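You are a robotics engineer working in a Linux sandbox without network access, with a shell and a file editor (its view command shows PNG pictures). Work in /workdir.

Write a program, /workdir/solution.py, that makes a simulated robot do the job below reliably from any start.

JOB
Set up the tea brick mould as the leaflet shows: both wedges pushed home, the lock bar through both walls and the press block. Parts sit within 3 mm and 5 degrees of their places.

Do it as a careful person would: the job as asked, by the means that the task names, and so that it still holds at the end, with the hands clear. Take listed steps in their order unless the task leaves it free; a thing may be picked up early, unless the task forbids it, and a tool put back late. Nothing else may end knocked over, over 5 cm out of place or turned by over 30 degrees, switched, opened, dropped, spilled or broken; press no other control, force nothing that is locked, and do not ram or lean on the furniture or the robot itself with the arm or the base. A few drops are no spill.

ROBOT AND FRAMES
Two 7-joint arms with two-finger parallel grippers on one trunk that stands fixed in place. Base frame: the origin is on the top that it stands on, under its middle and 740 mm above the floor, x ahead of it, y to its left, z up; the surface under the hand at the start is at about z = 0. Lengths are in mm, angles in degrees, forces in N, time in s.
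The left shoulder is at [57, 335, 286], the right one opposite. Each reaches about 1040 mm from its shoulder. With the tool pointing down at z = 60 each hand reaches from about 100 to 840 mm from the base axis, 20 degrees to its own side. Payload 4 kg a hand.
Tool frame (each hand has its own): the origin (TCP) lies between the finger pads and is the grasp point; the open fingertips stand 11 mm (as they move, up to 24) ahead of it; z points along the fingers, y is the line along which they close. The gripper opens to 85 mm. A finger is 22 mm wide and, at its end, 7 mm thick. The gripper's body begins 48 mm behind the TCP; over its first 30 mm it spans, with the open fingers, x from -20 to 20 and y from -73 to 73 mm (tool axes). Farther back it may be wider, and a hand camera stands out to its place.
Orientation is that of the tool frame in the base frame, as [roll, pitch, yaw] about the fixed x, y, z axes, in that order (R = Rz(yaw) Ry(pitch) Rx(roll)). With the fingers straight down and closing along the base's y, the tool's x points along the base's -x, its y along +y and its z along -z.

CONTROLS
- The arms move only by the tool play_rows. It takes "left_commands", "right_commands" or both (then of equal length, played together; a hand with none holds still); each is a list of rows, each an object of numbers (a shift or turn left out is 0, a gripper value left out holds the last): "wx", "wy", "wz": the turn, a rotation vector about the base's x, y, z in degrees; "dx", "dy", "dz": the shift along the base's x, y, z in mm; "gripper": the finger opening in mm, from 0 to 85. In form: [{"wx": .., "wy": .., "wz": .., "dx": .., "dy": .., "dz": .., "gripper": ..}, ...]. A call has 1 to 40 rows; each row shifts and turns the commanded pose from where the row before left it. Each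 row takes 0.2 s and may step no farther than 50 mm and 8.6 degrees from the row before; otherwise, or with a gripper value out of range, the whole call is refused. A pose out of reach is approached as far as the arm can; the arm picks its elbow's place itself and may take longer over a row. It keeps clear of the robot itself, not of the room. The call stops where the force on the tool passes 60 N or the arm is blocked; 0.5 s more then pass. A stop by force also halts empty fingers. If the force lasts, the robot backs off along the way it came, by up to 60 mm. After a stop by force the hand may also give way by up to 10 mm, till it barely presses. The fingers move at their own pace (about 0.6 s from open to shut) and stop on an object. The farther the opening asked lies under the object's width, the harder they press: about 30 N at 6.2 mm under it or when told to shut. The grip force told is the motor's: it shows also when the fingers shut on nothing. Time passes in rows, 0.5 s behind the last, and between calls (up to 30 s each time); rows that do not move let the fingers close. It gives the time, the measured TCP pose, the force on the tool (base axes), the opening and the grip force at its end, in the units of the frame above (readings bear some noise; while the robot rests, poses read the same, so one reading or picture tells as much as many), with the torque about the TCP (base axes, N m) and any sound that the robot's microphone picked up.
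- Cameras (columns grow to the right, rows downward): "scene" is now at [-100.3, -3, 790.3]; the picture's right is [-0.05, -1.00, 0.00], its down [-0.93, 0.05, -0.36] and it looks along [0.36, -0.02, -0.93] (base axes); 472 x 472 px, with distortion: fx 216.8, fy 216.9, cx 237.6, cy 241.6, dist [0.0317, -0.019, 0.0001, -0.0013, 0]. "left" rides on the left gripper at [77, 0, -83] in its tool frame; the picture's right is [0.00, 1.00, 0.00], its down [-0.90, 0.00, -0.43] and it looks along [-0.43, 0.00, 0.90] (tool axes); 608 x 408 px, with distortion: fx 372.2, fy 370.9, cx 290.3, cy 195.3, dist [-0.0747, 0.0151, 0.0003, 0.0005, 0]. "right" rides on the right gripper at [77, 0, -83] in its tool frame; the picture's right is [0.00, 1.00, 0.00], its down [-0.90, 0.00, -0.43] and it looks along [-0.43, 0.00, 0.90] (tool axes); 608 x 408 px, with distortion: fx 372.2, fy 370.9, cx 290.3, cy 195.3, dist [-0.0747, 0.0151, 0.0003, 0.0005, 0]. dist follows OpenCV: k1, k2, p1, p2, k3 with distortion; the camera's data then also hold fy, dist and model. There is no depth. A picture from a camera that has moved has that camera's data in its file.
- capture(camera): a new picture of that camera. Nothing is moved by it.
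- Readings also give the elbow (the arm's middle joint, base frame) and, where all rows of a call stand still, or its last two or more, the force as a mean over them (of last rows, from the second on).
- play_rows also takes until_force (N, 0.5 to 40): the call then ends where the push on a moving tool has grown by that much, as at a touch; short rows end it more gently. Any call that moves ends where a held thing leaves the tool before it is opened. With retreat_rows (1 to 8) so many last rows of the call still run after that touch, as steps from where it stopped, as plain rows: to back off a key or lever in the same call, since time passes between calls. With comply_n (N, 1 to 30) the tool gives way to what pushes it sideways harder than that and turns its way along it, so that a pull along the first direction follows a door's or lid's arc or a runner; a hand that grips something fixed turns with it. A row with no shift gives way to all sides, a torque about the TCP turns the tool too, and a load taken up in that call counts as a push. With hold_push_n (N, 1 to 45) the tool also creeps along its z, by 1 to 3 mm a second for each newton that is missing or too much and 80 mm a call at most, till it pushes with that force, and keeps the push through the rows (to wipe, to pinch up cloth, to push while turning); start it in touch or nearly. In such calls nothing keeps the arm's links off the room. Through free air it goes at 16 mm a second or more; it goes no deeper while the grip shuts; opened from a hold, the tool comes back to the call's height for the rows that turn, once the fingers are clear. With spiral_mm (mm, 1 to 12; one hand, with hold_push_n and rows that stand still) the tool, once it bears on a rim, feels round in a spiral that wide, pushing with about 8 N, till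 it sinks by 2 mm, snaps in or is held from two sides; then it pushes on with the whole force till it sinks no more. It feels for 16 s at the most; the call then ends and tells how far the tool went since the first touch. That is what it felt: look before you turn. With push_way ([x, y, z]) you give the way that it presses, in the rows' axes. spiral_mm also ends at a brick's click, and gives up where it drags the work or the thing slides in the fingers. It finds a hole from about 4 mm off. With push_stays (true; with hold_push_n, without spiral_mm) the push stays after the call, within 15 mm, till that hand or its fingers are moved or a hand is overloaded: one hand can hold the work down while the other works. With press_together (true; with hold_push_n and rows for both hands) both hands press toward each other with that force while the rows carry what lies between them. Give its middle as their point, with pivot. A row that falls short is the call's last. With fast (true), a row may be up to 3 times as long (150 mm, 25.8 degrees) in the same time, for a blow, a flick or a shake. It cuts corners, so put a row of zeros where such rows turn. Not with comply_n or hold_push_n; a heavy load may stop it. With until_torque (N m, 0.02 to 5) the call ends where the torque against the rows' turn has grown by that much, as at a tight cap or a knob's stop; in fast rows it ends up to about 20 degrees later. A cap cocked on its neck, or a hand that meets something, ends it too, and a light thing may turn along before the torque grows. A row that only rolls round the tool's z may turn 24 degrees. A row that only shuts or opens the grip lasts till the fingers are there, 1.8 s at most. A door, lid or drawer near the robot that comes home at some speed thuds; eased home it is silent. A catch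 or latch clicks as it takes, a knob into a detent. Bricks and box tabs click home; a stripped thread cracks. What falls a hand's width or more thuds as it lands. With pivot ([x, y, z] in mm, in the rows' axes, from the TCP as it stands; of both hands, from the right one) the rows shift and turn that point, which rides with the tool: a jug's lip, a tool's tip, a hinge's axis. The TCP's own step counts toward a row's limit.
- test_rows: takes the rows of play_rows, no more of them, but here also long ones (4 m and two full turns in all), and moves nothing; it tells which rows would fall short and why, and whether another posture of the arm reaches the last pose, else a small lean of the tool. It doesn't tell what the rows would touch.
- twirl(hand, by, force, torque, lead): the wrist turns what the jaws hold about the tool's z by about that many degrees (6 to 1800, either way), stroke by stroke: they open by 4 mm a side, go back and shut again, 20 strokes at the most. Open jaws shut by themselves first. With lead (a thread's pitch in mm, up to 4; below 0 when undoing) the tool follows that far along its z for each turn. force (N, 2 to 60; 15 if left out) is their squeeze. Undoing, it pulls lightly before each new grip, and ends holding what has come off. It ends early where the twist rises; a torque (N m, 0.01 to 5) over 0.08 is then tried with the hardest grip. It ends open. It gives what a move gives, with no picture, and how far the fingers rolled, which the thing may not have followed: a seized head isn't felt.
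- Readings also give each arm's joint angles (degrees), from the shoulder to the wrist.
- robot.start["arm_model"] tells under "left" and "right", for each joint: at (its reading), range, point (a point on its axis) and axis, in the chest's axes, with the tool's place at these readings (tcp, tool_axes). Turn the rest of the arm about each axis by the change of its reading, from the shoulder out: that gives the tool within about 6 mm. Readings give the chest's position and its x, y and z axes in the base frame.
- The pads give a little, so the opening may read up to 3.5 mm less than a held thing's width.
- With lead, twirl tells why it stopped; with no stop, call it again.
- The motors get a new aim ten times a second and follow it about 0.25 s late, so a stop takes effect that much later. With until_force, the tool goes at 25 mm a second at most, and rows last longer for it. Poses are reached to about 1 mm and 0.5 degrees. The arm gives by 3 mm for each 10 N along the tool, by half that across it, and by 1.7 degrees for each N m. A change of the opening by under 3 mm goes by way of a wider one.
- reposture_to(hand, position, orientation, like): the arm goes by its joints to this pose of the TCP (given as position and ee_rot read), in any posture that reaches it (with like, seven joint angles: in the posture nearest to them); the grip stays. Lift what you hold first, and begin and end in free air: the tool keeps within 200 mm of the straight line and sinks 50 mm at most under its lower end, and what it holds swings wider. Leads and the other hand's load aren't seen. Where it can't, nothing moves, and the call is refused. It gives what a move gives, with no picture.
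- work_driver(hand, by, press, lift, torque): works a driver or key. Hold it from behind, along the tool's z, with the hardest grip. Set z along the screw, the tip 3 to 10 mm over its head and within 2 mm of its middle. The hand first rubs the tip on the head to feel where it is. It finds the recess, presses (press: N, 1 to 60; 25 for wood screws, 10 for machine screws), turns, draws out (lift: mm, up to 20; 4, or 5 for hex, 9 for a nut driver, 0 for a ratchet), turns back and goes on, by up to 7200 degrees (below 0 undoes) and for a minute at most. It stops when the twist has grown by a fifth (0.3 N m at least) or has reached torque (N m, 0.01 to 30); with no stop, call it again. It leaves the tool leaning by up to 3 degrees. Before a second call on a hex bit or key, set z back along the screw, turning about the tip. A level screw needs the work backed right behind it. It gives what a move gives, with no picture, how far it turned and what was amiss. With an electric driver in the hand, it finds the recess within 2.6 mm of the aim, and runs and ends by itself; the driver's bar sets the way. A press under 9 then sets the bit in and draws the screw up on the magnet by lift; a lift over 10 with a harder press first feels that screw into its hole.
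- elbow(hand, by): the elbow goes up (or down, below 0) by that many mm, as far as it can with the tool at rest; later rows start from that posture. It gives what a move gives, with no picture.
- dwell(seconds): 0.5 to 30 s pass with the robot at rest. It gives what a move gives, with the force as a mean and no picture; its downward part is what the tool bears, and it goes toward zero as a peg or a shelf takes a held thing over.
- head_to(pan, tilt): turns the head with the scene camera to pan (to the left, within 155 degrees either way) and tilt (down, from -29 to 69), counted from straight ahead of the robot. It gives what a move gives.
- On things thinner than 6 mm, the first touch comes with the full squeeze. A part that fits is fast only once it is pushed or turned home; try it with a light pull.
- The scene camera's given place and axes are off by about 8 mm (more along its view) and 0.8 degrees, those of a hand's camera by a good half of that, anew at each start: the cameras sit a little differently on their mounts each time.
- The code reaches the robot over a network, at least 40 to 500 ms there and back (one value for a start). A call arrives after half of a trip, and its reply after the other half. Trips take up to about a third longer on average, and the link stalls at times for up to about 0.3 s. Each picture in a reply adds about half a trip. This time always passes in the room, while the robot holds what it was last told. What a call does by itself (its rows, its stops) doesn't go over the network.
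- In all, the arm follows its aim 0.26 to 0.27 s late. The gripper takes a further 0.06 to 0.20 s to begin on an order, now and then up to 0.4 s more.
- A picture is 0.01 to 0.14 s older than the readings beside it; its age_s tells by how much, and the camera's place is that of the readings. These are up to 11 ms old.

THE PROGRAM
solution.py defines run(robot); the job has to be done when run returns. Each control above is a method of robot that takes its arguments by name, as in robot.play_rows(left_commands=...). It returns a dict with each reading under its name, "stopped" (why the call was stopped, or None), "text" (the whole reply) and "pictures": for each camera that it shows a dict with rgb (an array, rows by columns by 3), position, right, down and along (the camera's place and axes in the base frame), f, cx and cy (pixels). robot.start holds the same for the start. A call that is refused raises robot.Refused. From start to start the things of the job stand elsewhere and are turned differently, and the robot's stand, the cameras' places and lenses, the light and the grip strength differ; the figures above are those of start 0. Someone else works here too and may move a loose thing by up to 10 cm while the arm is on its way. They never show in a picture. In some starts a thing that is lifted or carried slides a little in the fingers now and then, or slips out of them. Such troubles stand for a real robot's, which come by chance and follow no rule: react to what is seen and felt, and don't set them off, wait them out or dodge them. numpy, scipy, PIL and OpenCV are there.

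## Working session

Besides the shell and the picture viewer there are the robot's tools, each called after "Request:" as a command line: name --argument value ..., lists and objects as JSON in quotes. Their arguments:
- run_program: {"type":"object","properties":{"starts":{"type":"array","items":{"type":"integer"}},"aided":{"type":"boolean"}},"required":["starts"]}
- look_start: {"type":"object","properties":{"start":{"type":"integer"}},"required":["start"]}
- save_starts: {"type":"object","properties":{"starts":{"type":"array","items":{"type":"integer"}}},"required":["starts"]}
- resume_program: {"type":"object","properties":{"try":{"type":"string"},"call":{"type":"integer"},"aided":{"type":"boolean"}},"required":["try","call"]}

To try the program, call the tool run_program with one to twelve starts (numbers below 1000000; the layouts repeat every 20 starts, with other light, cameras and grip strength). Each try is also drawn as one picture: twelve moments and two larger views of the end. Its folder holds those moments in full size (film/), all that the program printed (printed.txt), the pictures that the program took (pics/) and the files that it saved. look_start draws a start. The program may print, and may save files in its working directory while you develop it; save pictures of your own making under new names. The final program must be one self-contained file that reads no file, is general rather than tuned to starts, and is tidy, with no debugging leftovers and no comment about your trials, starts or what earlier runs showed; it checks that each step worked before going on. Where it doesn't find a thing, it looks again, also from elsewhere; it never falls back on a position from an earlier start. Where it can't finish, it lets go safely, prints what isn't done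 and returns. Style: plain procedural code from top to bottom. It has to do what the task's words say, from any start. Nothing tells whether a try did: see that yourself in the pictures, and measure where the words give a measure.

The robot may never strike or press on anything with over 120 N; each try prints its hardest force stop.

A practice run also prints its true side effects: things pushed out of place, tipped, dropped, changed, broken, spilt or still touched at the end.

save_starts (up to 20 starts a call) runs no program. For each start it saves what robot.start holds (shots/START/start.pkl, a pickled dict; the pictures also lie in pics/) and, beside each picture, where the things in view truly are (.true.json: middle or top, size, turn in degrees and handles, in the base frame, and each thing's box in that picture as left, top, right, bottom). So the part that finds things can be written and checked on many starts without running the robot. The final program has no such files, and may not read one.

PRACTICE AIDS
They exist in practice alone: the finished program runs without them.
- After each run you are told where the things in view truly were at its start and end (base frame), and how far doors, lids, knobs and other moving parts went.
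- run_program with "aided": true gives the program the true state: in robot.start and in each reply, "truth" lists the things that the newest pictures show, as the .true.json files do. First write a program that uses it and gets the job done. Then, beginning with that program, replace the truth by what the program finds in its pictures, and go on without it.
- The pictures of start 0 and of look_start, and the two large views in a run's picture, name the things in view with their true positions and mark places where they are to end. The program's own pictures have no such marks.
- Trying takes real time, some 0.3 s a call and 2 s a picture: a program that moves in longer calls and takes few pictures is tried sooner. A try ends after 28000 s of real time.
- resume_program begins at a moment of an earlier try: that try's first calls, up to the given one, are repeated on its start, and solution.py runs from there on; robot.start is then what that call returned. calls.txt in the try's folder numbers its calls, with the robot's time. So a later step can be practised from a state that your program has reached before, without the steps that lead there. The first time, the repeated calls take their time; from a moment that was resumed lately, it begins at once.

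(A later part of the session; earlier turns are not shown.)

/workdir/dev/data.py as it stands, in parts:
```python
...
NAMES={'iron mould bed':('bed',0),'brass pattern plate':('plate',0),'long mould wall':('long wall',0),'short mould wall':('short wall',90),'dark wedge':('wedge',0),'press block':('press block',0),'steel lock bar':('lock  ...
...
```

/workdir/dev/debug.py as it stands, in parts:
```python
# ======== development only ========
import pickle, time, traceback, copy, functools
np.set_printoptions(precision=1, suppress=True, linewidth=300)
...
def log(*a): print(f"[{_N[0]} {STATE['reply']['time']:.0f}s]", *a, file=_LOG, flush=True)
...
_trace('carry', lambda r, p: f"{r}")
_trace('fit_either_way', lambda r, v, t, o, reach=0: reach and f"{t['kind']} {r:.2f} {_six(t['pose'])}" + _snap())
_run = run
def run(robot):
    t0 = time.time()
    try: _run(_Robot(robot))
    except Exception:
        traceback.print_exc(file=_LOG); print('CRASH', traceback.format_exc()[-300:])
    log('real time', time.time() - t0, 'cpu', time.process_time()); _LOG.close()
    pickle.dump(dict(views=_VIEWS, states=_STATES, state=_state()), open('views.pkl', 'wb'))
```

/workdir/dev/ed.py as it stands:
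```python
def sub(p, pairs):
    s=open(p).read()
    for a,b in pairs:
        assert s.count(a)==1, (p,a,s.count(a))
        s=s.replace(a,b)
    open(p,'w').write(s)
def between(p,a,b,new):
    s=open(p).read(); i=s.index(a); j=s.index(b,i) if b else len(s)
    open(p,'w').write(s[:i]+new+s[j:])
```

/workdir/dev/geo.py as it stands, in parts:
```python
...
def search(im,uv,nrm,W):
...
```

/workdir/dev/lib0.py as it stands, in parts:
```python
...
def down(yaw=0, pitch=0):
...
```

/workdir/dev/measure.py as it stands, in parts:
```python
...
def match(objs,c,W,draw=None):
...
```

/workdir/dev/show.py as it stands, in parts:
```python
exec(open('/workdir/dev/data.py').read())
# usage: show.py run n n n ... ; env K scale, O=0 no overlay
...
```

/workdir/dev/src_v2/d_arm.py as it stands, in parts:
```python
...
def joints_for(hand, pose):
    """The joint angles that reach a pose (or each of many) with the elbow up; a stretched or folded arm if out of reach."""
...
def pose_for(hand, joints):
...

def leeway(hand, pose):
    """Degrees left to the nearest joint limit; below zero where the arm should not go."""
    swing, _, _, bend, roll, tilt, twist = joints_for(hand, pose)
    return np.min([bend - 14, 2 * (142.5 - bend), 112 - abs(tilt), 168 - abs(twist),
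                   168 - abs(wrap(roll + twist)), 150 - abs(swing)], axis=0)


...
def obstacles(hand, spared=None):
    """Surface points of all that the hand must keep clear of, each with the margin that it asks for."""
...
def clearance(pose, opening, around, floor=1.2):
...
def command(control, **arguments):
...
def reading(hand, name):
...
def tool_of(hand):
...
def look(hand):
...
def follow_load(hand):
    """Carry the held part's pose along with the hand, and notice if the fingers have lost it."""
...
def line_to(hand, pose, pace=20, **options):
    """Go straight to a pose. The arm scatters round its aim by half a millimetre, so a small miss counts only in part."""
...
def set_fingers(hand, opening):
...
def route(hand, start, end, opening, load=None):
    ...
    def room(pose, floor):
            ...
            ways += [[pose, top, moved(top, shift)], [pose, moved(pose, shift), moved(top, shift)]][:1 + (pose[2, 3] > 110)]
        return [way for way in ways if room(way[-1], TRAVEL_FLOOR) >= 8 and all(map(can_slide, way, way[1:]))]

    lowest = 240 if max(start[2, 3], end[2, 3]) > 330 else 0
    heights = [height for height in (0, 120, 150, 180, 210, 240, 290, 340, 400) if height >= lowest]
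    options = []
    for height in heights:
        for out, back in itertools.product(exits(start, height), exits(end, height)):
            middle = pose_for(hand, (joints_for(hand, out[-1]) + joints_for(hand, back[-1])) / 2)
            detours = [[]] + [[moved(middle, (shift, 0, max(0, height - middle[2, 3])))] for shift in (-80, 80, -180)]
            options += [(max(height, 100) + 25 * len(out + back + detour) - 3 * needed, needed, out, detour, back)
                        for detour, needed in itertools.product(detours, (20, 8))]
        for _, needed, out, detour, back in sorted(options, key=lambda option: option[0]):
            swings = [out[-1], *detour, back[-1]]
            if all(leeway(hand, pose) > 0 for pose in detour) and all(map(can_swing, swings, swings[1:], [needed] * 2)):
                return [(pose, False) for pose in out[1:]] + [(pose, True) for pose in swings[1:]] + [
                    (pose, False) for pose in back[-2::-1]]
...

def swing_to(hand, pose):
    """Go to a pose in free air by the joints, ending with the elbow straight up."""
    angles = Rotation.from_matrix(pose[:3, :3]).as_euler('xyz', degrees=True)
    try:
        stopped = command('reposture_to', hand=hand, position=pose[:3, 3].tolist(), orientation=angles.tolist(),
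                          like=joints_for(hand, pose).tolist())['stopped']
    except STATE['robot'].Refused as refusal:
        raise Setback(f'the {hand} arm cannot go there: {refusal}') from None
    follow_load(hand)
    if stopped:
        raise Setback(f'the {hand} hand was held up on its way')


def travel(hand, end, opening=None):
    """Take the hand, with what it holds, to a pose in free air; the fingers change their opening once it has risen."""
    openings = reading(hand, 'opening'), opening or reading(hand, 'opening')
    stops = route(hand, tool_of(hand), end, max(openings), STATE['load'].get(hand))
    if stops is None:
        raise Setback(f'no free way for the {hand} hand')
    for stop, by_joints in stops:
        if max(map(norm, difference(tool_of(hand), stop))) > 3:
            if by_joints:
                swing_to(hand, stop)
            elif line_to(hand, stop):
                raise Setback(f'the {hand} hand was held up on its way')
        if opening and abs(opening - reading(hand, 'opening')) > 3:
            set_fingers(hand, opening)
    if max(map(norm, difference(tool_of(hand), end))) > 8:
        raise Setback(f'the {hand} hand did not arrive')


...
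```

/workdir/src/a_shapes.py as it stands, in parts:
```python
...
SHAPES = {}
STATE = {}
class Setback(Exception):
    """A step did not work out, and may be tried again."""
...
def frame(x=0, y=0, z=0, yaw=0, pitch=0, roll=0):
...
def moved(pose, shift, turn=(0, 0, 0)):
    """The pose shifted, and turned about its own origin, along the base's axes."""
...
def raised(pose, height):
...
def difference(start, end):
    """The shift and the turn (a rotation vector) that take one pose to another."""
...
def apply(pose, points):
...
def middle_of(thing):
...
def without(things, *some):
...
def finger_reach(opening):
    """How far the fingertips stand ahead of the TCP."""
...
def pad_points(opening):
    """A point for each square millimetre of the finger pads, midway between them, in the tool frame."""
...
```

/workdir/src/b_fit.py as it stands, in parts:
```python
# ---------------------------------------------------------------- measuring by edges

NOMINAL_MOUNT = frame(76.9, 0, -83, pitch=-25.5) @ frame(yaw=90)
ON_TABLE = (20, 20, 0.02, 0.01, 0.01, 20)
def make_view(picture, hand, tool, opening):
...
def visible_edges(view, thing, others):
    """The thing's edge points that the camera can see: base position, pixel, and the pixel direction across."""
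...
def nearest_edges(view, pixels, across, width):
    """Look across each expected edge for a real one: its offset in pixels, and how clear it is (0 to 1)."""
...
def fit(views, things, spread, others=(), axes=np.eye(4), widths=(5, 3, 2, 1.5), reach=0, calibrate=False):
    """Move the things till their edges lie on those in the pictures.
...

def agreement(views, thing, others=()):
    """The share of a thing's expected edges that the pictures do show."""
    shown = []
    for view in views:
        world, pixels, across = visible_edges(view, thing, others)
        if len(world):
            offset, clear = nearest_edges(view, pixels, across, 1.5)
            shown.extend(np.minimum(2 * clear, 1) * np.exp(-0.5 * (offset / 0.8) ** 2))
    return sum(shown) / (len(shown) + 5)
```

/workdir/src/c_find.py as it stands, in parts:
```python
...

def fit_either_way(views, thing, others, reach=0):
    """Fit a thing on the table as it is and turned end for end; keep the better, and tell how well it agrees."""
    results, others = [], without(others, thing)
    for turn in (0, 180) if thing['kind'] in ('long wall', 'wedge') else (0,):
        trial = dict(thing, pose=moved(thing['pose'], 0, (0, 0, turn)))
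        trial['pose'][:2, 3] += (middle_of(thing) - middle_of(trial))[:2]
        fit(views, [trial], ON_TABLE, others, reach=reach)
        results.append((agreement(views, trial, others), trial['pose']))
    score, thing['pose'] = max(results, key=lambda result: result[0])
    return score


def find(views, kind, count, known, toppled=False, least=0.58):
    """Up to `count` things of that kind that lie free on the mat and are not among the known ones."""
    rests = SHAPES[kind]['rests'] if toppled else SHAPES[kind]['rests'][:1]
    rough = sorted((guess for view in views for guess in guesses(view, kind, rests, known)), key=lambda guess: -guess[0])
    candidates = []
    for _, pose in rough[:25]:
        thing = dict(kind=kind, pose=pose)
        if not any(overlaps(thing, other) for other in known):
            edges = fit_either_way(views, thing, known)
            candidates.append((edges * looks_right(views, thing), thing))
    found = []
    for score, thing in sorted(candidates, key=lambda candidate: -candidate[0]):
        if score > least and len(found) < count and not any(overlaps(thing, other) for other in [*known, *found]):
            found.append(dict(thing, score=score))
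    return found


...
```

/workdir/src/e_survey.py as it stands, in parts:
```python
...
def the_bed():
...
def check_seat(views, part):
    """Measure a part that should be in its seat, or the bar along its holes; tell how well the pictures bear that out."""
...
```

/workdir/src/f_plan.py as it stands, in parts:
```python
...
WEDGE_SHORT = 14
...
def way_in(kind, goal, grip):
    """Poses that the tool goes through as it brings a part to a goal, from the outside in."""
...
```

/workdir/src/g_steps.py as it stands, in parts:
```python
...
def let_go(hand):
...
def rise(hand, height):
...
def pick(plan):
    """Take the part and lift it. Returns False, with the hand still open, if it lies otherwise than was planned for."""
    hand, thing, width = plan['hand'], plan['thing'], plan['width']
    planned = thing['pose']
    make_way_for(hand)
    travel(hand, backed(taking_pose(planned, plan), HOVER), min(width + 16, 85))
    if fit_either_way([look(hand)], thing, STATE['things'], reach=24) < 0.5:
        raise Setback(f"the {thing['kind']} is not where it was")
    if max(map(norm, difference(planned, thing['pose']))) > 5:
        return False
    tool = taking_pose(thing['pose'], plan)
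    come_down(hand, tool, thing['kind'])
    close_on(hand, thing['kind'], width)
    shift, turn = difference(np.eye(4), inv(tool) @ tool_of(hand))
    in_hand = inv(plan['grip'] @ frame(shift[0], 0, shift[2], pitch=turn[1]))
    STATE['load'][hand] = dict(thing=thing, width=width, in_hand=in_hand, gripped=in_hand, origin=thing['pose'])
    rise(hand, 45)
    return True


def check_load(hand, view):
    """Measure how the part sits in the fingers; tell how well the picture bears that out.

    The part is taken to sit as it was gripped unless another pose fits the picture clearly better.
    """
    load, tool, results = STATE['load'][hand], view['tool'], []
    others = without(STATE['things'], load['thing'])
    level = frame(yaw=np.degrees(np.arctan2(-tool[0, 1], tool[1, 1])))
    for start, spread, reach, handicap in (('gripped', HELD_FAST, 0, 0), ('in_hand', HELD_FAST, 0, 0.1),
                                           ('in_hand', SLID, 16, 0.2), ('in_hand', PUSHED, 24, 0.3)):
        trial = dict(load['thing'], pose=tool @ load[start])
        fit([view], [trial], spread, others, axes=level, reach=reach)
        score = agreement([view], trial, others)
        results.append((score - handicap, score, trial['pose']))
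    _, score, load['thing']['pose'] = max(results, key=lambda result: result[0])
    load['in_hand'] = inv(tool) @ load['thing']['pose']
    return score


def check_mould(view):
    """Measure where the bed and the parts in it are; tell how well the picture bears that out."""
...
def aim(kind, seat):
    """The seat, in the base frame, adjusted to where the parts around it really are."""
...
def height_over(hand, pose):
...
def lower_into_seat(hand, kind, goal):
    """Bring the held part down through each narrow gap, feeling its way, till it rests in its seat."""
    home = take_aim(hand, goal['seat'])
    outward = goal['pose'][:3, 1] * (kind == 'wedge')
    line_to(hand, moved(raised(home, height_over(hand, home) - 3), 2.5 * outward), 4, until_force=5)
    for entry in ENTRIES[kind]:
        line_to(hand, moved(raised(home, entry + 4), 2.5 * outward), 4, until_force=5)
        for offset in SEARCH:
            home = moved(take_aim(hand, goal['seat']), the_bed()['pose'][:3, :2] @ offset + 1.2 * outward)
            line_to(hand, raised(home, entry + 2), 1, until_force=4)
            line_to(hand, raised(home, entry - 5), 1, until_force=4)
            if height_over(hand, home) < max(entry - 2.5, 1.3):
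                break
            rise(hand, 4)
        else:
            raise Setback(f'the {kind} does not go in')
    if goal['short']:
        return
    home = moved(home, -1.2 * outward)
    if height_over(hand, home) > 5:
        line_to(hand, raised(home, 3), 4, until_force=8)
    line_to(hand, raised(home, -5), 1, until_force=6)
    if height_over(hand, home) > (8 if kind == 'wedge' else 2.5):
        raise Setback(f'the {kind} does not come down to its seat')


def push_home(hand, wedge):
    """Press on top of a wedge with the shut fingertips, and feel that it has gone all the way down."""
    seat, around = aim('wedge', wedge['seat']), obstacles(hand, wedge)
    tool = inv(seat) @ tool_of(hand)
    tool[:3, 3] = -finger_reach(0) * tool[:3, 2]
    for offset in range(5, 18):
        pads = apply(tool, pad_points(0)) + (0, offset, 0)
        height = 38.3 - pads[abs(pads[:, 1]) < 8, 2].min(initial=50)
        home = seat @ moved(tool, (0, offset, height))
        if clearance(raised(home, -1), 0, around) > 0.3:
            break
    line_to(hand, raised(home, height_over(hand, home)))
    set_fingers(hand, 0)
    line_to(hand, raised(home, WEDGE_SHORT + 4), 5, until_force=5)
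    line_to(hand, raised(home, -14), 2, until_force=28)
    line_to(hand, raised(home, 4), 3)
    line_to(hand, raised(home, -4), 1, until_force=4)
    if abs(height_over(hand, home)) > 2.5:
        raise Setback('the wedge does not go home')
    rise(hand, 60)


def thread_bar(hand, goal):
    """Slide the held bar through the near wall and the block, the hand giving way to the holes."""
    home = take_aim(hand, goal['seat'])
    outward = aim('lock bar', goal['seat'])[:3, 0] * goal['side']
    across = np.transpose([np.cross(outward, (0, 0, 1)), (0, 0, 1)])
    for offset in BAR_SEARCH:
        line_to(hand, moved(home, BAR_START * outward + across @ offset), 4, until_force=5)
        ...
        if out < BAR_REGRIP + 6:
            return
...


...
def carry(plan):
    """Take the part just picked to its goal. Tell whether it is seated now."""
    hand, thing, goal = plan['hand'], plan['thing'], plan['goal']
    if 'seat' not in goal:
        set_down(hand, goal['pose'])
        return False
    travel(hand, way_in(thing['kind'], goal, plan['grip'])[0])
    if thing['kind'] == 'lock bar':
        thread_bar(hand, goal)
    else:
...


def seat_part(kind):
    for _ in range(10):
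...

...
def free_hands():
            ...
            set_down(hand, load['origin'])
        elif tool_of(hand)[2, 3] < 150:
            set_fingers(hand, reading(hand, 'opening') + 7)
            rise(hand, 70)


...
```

```bash
cd /workdir && export OMP_NUM_THREADS=1 OPENBLAS_NUM_THREADS=1; cat > dev/slips.py <<'EOF'
import sys,re,glob
# for each slip: time since the fingers closed, the control in which it was noticed, and how the part was found again
for f in sorted(sum((glob.glob(f'/workdir/runs/{r}*/log.txt') for r in sys.argv[1:]),[])):
    L=open(f).read().split('\n'); closed=None; seen=-1
    for i,l in enumerate(L):
        m=re.match(r'\[(\d+) (\d+)s\] (\w+) (.*)',l)
        if not m: continue
        if m[3]=='set_fingers' and m[4].startswith('0.0'): closed=int(m[2]),int(m[1])
        if m[3]=='fit_either_way': last=m[4]
        if 'slipped' in l and int(m[1])!=seen:
            seen=int(m[1]); kind=re.search('the (.*) slipped',l)[1]
            j=next((j for j in range(i,len(L)) if '] look_again' in L[j] and 'SETBACK' not in L[j]),len(L))
            got=[x.strip()[len(kind):] for x in L[j+1:j+10] if x.startswith('      '+kind)]
            print(re.sub(' +',' ',f"{f.split('/')[-2][4:]} {kind} +{int(m[2])-closed[0]}s +{int(m[1])-closed[1]} {m[3]} from {last[len(kind)+5:]} -> {got}").replace('-0. ','0 ').replace('. ',' '))
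EOF
python dev/slips.py 016 020; cat > dev/t7.py <<'EOF'
exec(open('/workdir/dev/data.py').read())
import re
np.set_printoptions(precision=1,suppress=True,linewidth=200)
# replay check_load over a run's pictures; print only those with a notable error or a low score
E=[]
for f in sorted(sum((glob.glob(f'/workdir/runs/{r}*/log.txt') for r in sys.argv[1:]),[])):
    D=pickle.load(open(f.replace('log.txt','views.pkl'),'rb')); V={v['n']:v for v in D['views']}
    for l in open(f):
        m=re.match(r'\[(\d+) \d+s\] next_carry ==== (.*) (left|right) grip \[(.*?)\]',l)
        if m:
            g=list(map(float,m[4].split())); grip=frame(*g[:3],g[5],g[4],g[3]); kind=m[2]; said=0
            t=dict(kind=kind,pose=np.eye(4)); STATE['load']={m[3]:dict(thing=t,in_hand=inv(grip),gripped=inv(grip))}
        m=re.match(r'\[(\d+) \d+s\] check_load',l)
        if m:
            v=V[int(m[1])]; STATE['mount']=dict(v['mount']); view=make_view(v['pic'],v['hand'],v['tool'],v['opening'])
            STATE['things']=[x for x in v['things'] if x['placed']]
            r=check_load(v['hand'],view)
            d=np.concatenate(difference(inv(grip),inv(view['tool'])@t['pose']))
            out=f"{f.split('/')[-2][9:]} {m[1]} {kind[:6]} {r:.2f} {d[[0,2,4]]}"
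            tt=[x for x in (v['truth'] or []) if x['name'] in NAMES and NAMES[x['name']][0]==kind]
            if tt:
                x=min(tt,key=lambda x:norm(x['centre']-middle_of(t))); e=view['tool'][:3,:3].T@(middle_of(t)-x['centre']); out+=f" e{e} tilt {np.degrees(np.arccos(min(1,t['pose'][2,2]))):.0f}/{x['tilt']}"
                if norm(e)<30:
                    E.append(e)
                    if (abs(e).max()>1.7 or r<0.5) and said<1: print(re.sub(' +',' ',out)); said+=1
print(len(E),'rms',np.sqrt(np.mean(np.square(E),0)).round(2).tolist(),'over 1.7:',(abs(np.array(E)).max(1)>1.7).sum())
EOF
python dev/t7.py 020 | cut -c1-120; sed -i "s/('in_hand', HELD_FAST, 0, 0.1)/('in_hand', HELD_FAST, 0, 0.04)/; s/('in_hand', SLID, 16, 0.2), ('in_hand', PUSHED, 24, 0.3)/('in_hand', SLID, 16, 0.08), ('in_hand', PUSHED, 24, 0.2)/" src/g_steps.py;  python dev/t7.py 020 | cut -c1-120
```

```text
start1 plate +11s +4 travel from [135.9 92 -0.2 0 0 -2.3] -> [' [177.9 82.3 -0.2 0 0 114.5] 0.91']
start1 wedge +8s +4 travel from [ 196.5 -102.6 -0.2 0 0 -26.1] -> [' [169.1 -85.2 2.8 -82.5 0 -36.9] 0.85', ' [ 200.1 208.7 -0.2 0 0 -136.3] 0.75']
start1 press block +8s +4 travel from [ 137.6 -199.3 -0.2 0 0 16.4] -> []
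start9 press block +8s +4 travel from [152.3 30.3 -0.2 0 0 55.5] -> [' [191.3 -6.4 -0.2 0 0 77.5] 0.78']
start26 long wall +7s +3 travel from [ 414.8 -238.8 -0.2 0 0 -120.7] -> [' [ 422.2 -207.5 -0.2 0 0 -125 ] 0.83', ' [408.3 163.3 -0.2 0 0 -64.4] 0.83']
start26 short wall +9s +4 travel from [ 324.2 -358.2 -0.2 0 0 1.2] -> [' [ 433.6 -215 -0.2 0 0 60.5] 0.90']
start26 wedge +8s +3 travel from [324.8 228.7 -0.2 0 0 -89.1] -> [' [328.6 220.1 2.8 -82.5 0 -83.4] 0.85', ' [ 95.3 -236.5 -0.2 0 0 -172 ] 0.79']
start28 long wall +5s +2 line_to from [361.9 132.3 -0.2 0 0 -61.1] -> [' [ 366.7 -154.1 -0.2 0 0 -103.4] 0.79', ' [366.3 129.2 -0.2 0 0 -61.9] 0.72']
start28 wedge +8s +3 travel from [382.1 217.8 -0.2 0 0 -0.5] -> [' [389.8 169.9 2.8 -82.5 0 -25.8] 0.83']
20 145 short 0.50 [-0. -0. 0.] e[ 1.1 0.4 -0.6] tilt 0/1
20 216 wedge 0.47 [-0.1 0. 0. ] e[ 0.2 -0.9 -0.1] tilt 0/3
22 138 short 0.53 [ 0. 0. -0.] e[ 0.4 -0.3 -4.6] tilt 0/1
24 90 long w 0.73 [ 0.2 -0. -0. ] e[-0.2 0.4 1.9] tilt 0/0
24 129 long w 0.53 [ 0. 0. -0.] e[ 1.1 0.2 -3.6] tilt 90/94
26 250 wedge 0.38 [-2.1 -3.4 -0.5] e[-0.2 -0.9 0.4] tilt 0/3
26 335 wedge 0.60 [-0.6 -2.4 -2.5] e[ 0.8 -0.4 -2.2] tilt 1/2
27 74 long w 0.66 [-0.2 0. 0. ] e[ 0.2 -0.4 -3.2] tilt 0/0
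28 280 wedge 0.25 [-0. 0. 0.] e[0.2 0.6 1.1] tilt 0/3
28 341 wedge 0.47 [-0.2 -0. -0. ] e[ 0.2 -0.5 -2.1] tilt 0/4
30 123 short 0.58 [-0. -0. 0.] e[-1.9 0.4 0.6] tilt 0/0
31 46 plate 0.60 [-0.2 0. 0. ] e[ 0.6 -0.5 -1.9] tilt 0/0
31 69 long w 0.72 [ 0.3 0. -0. ] e[0.2 0.6 1.8] tilt 0/1
236 rms [0.59, 0.34, 0.92] over 1.7: 16
20 216 wedge 0.47 [-0.1 0. 0. ] e[ 0.2 -0.9 -0.1] tilt 0/3
21 74 long w 0.68 [-0.4 -2. -1.5] e[-0.6 0.4 -1.8] tilt 1/0
24 99 long w 0.81 [ 0.1 0. -0. ] e[-0.9 -0.4 -2.3] tilt 0/0
24 129 long w 0.74 [-1.4 1.6 -4. ] e[-1.9 0.3 -4. ] tilt 86/94
26 250 wedge 0.38 [-2.1 -3.4 -0.5] e[-0.2 -0.9 0.4] tilt 0/3
26 335 wedge 0.68 [-0.6 -2. -1.8] e[ 0.5 -0.4 -1.9] tilt 0/2
28 280 wedge 0.44 [ 0.1 -1.4 1.2] e[-0.1 0.6 -0.2] tilt 1/3
28 321 wedge 0.88 [-2. 1.2 -0.5] e[-1.8 0.1 1.7] tilt 1/0
28 341 wedge 0.59 [0. 4.4 0. ] e[ 0.4 -0.5 2.3] tilt 0/4
30 171 wedge 0.81 [-2.7 1.6 -0. ] e[-1.8 0.2 1.6] tilt 0/0
236 rms [0.56, 0.35, 0.78] over 1.7: 10
```

```bash
cd /workdir && export OMP_NUM_THREADS=1 OPENBLAS_NUM_THREADS=1; python - <<'EOF'
exec(open('dev/ed.py').read())
between('src/b_fit.py','def agreement','\n\n# -------' if False else None,'''def edges_shown(views, thing, others):
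    """For each expected edge point of a thing, from 0 to 1, how well the pictures show it."""
    shown = []
    for view in views:
        world, pixels, across = visible_edges(view, thing, others)
        if len(world):
            offset, clear = nearest_edges(view, pixels, across, 1.5)
            shown.extend(np.minimum(2 * clear, 1) * np.exp(-0.5 * (offset / 0.8) ** 2))
    return np.array(shown)


def agreement(views, thing, others=()):
    """The share of a thing's expected edges that the pictures do show."""
    shown = edges_shown(views, thing, others)
    return shown.sum() / (len(shown) + 5)


def evidence(views, thing, others):
    """Edges that are there count for a pose, and those that are missing count against it."""
    return (edges_shown(views, thing, others) - 0.4).sum()


''')
between('src/c_find.py','def fit_either_way','def find(','''def look_alikes(thing, toppled):
    """The thing's pose, and the other resting poses in which it would fill about the same room."""
    kind, poses = thing['kind'], [thing['pose']]
    flips = [(-1, -1, 1)] * (kind in ('long wall', 'wedge'))
    flips += [(1, -1, -1), (-1, 1, -1)] * (toppled and kind in ('long wall', 'wedge', 'plate'))
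    for flip in flips:
        turned = thing['pose'][:3, :3] * flip
        rest = max(SHAPES[kind]['rests'], key=lambda rest: rest[2, :3] @ turned[2])
        spin = turned @ rest[:3, :3].T
        pose = frame(yaw=np.degrees(np.arctan2(spin[1, 0] - spin[0, 1], spin[0, 0] + spin[1, 1]))) @ rest
        pose[:2, 3] += (middle_of(thing) - middle_of(dict(thing, pose=pose)))[:2]
        poses.append(pose)
    return poses


def fit_either_way(views, thing, others, toppled, reach=0):
    """Fit a thing on the table as it is and turned over; change it only for a clearly better fit. Tell how well it agrees."""
    results, others = [], without(others, thing)
    for pose in look_alikes(thing, toppled):
        trial = dict(thing, pose=pose)
        fit(views, [trial], ON_TABLE, others, reach=reach)
        results.append((evidence(views, trial, others) + 2 * (not results) + 3 * (pose[2, 2] > 0.9), trial['pose']))
    thing['pose'] = max(results, key=lambda result: result[0])[1]
    return agreement(views, thing, others)


''')
sub('src/c_find.py',[("edges = fit_either_way(views, thing, known)","edges = fit_either_way(views, thing, known, toppled)")])
between('src/d_arm.py','def swing_to','def travel','''def swing_to(hand, pose, splits=2):
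    """Go to a pose in free air by the joints, ending with the elbow straight up; in shorter swings if that is refused."""
    angles = Rotation.from_matrix(pose[:3, :3]).as_euler('xyz', degrees=True)
    try:
        stopped = command('reposture_to', hand=hand, position=pose[:3, 3].tolist(), orientation=angles.tolist(),
                          like=joints_for(hand, pose).tolist())['stopped']
    except STATE['robot'].Refused as refusal:
        if not splits:
            raise Setback(f'the {hand} arm cannot go there: {refusal}') from None
        for stop in (halfway(hand, tool_of(hand), pose), pose):
            swing_to(hand, stop, splits - 1)
        return
    follow_load(hand)
    if stopped:
        raise Setback(f'the {hand} hand was held up on its way')


''')
sub('src/d_arm.py',[("def leeway(","""def halfway(hand, start, end):
    return pose_for(hand, (joints_for(hand, start) + joints_for(hand, end)) / 2)


def leeway("""),
("middle = pose_for(hand, (joints_for(hand, out[-1]) + joints_for(hand, back[-1])) / 2)","middle = halfway(hand, out[-1], back[-1])")])
between('src/g_steps.py',"    if goal['short']:\n        return\n",'def thread_bar','''    if goal['short']:
        return False
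    home = moved(home, -1.2 * outward)
    if height_over(hand, home) > 5:
        line_to(hand, raised(home, 3), 4, until_force=8)
    line_to(hand, raised(home, -5), 1, until_force=6)
    if height_over(hand, home) > 8:
        raise Setback(f'the {kind} does not come down to its seat')
    return height_over(hand, home) < 1.5


def push_home(hand, part, force):
    """Press on top of a part with the shut fingertips, and feel that it has gone all the way down."""
    seat, around = aim(part['kind'], part['seat']), obstacles(hand, part)
    length, width, top = SHAPES[part['kind']]['corners'].max(0)
    tool = inv(seat) @ tool_of(hand)
    tool[1:3, 3] = -finger_reach(0) * tool[1:3, 2]
    tool[0, 3] = np.clip(tool[0, 3], -20, 20) - finger_reach(0) * tool[0, 2]
    for offset in range(18):
        pads = apply(tool, pad_points(0)) + (0, offset, 0)
        lowest = pads[(abs(pads[:, :2]) < (length, width)).all(1), 2].min(initial=0 if offset < 12 else 10)
        home = seat @ moved(tool, (0, offset, top + 0.5 - lowest))
        if clearance(raised(home, -1), 0, around) > 0.3:
            break
    line_to(hand, raised(home, height_over(hand, home)))
    set_fingers(hand, 0)
    line_to(hand, raised(home, WEDGE_SHORT + 4), 5, until_force=5)
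    line_to(hand, raised(home, -14), 2, until_force=force)
    line_to(hand, raised(home, 4), 3)
    line_to(hand, raised(home, -4), 1, until_force=4)
    if abs(height_over(hand, home)) > 2.5:
        raise Setback(f"the {part['kind']} does not go home")
    rise(hand, 60)


'''.replace("""        lowest = pads[(abs(pads[:, :2]) < (length, width)).all(1), 2].min(initial=0 if offset < 12 else 10)
        home = seat @ moved(tool, (0, offset, top + 0.5 - lowest))
""","""        over = (abs(pads[:, :2]) < (length, width)).all(1)
        home = seat @ moved(tool, (0, offset, top + 0.5 - pads[over, 2].min(initial=20)))
"""))
between('src/g_steps.py',"    if thing['kind'] == 'lock bar':\n        thread_bar","def seat_part",'''    down = thread_bar(hand, goal) if kind == 'lock bar' else lower_into_seat(hand, kind, goal)
    let_go(hand)
    rise(hand, 60)
    thing['seat'] = goal['seat']
    if kind != 'lock bar':
        thing['pose'] = aim(kind, goal['seat'])
        if kind == 'wedge' or not down:
            push_home(hand, thing, 28 if kind == 'wedge' else 10)
        view = look(hand)
        if check_mould(view) < 0.4 or (kind != 'wedge' and check_seat([view], thing) < 0.45):
            raise Setback(f'the {kind} is not to be seen in its seat')
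    the_bed()['parts'].append(thing)
    return True


''')
sub('src/g_steps.py',[("""    hand, thing, goal = plan['hand'], plan['thing'], plan['goal']
    if 'seat' not in goal:""","""    hand, thing, goal, kind = plan['hand'], plan['thing'], plan['goal'], plan['thing']['kind']
    if 'seat' not in goal:"""),
("way_in(thing['kind'], goal, plan['grip'])[0])","way_in(kind, goal, plan['grip'])[0])"),
("feeling its way, till it rests in its seat.\"\"\"","feeling its way; tell whether it is surely all the way down.\"\"\""),
("fit_either_way([look(hand)], thing, STATE['things'], reach=24)","fit_either_way([look(hand)], thing, STATE['things'], thing['kind'] in STATE['dropped'], 24)"),
("""        elif tool_of(hand)[2, 3] < 150:
            set_fingers(hand, reading(hand, 'opening') + 7)
            rise(hand, 70)
""","""        elif tool_of(hand)[2, 3] < 150 or reading(hand, 'opening') < 5:
            set_fingers(hand, reading(hand, 'opening') + 7)
            rise(hand, 70)
"""),
])
sub('dev/debug.py',[("lambda r, v, t, o, reach=0: reach","lambda r, v, t, o, tp, reach=0: reach"),("import pickle, time,","import warnings; warnings.simplefilter('ignore')\nimport pickle, time,")])
EOF
cat > /tmp/l.py <<'EOF'
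exec(open('/workdir/dev/data.py').read())
import re
def six(T): return np.r_[T[:3, 3], Rotation.from_matrix(T[:3, :3]).as_euler('xyz', degrees=True)]
# margins between look-alikes at the hover pictures
M={}
for f in sorted(glob.glob('/workdir/runs/020*/log.txt')):
    D=pickle.load(open(f.replace('log.txt','views.pkl'),'rb')); V={v['n']:v for v in D['views']}
    for l in open(f):
        m=re.match(r'\[(\d+) \d+s\] fit_either_way (long wall|wedge|plate) \S+ \[(.*)\]',l)
        if not m or int(m[1])>200 and 'start24' in f: continue
        v=V[int(m[1])]; STATE['mount']=dict(v['mount']); view=make_view(v['pic'],v['hand'],v['tool'],v['opening'])
        g=list(map(float,m[3].split())); t=dict(kind=m[2],pose=frame(*g[:3],g[5],g[4],g[3]))
        others=[x for x in v['things'] if norm(x['pose'][:3,3]-t['pose'][:3,3])>1]
        ev=[]
        for p in look_alikes(t,True):
            tr=dict(t,pose=p); fit([view],[tr],ON_TABLE,others,reach=24); ev.append(evidence([view],tr,others))
        key=m[2]+('' if t['pose'][2,2]>0.9 else ' toppled')
        M.setdefault(key,[]).append(np.round(ev[0]-np.array(ev[1:])).astype(int).tolist())
for k in M: print(k,str(M[k]).replace(', ',','))
EOF
python /tmp/l.py 2>&1 | grep -v Warn; grep -h "uf4" <(W=200 ./lg.sh 020_start20 0 400 "uf(28|4)" | grep -A1 uf28; W=200 ./lg.sh 020_start23 0 400 "uf(28|4)" | grep -A1 uf28); for s in runs/020*; do grep -A3 "'until_force': 28" $s/log.txt | grep -E "until_force" | sed -E 's/.*err \[ *(\S+) +(\S+) +(\S+) .*/\3/' | tr '\n' ' '; done
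```

```text
plate [[73,73],[46,46],[45,46],[79,88],[65,65],[55,54],[74,73],[59,53],[65,66],[67,67],[73,72],[48,48]]
long wall [[61,33,33],[53,28,28],[75,50,50],[66,31,31],[84,59,59],[80,56,56],[96,71,71],[28,14,14],[76,50,50],[70,46,46],[54,33,33],[58,33,33],[66,35,35],[62,34,33],[65,32,33],[58,34,34],[58,33,33],[52,32,32],[61,34,33],[64,37,37],[58,31,30],[61,37,37],[59,33,33],[60,37,37],[55,31,31],[68,35,35],[65,36,36]]
wedge [[20,35,27],[28,51,43],[34,29,41],[35,33,46],[36,26,45],[37,54,51],[2,17,15],[34,43,49],[9,23,11],[28,31,17],[28,31,47],[36,35,50],[28,39,35],[18,27,19],[30,44,43],[32,24,35],[34,27,46],[34,50,48],[25,49,45],[30,40,41],[20,21,15],[21,35,34],[36,34,49],[22,27,19],[32,39,47],[21,29,18],[22,28,18]]
long wall toppled [[0,12,-16],[0,16,18],[0,13,3],[0,14,14],[0,14,-1],[0,17,21],[0,15,2],[0,17,19],[0,14,8],[0,15,16]]
wedge toppled [[12,47,49],[10,44,45]]
[198 461s] L (1,) uf4 err [0 -0.6 3.6 -0.1 0 -0.] F [0.0, 0.5, -0.1] op 0.0
[251 596s] L (1,) uf4 err [0.3 -1.3 3.5 0 0 0.] F [-0.2, -0.6, 0.6] op 0.1
[194 444s] L (1,) uf4 err [1.4 0 3.2 0 0 0.] F [-0.2, 0.3, 0.1] op 0.0
[221 497s] L (1,) uf4 err [0 0.6 3.8 -0.1 -0.2 -0.] F [-0.7, 0.6, 0.4] op 0.1
13.7 3.6 13.4 3.5 13.5 3.6 13.6 3.4 13.3 3.4 13.2 3.5 13.4 3.2 13.7 3.8 13.4 3.6 13.5 3.7 13.6 3.5 13.5 3.6 13.5 3.5 13.4 3.6 13.4 3.4 13.4 3.5 13.6 3.7 13.6 3.6 13.5 3.6 13.5 3.8 13.5 3.5 13.4 3.6 
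```

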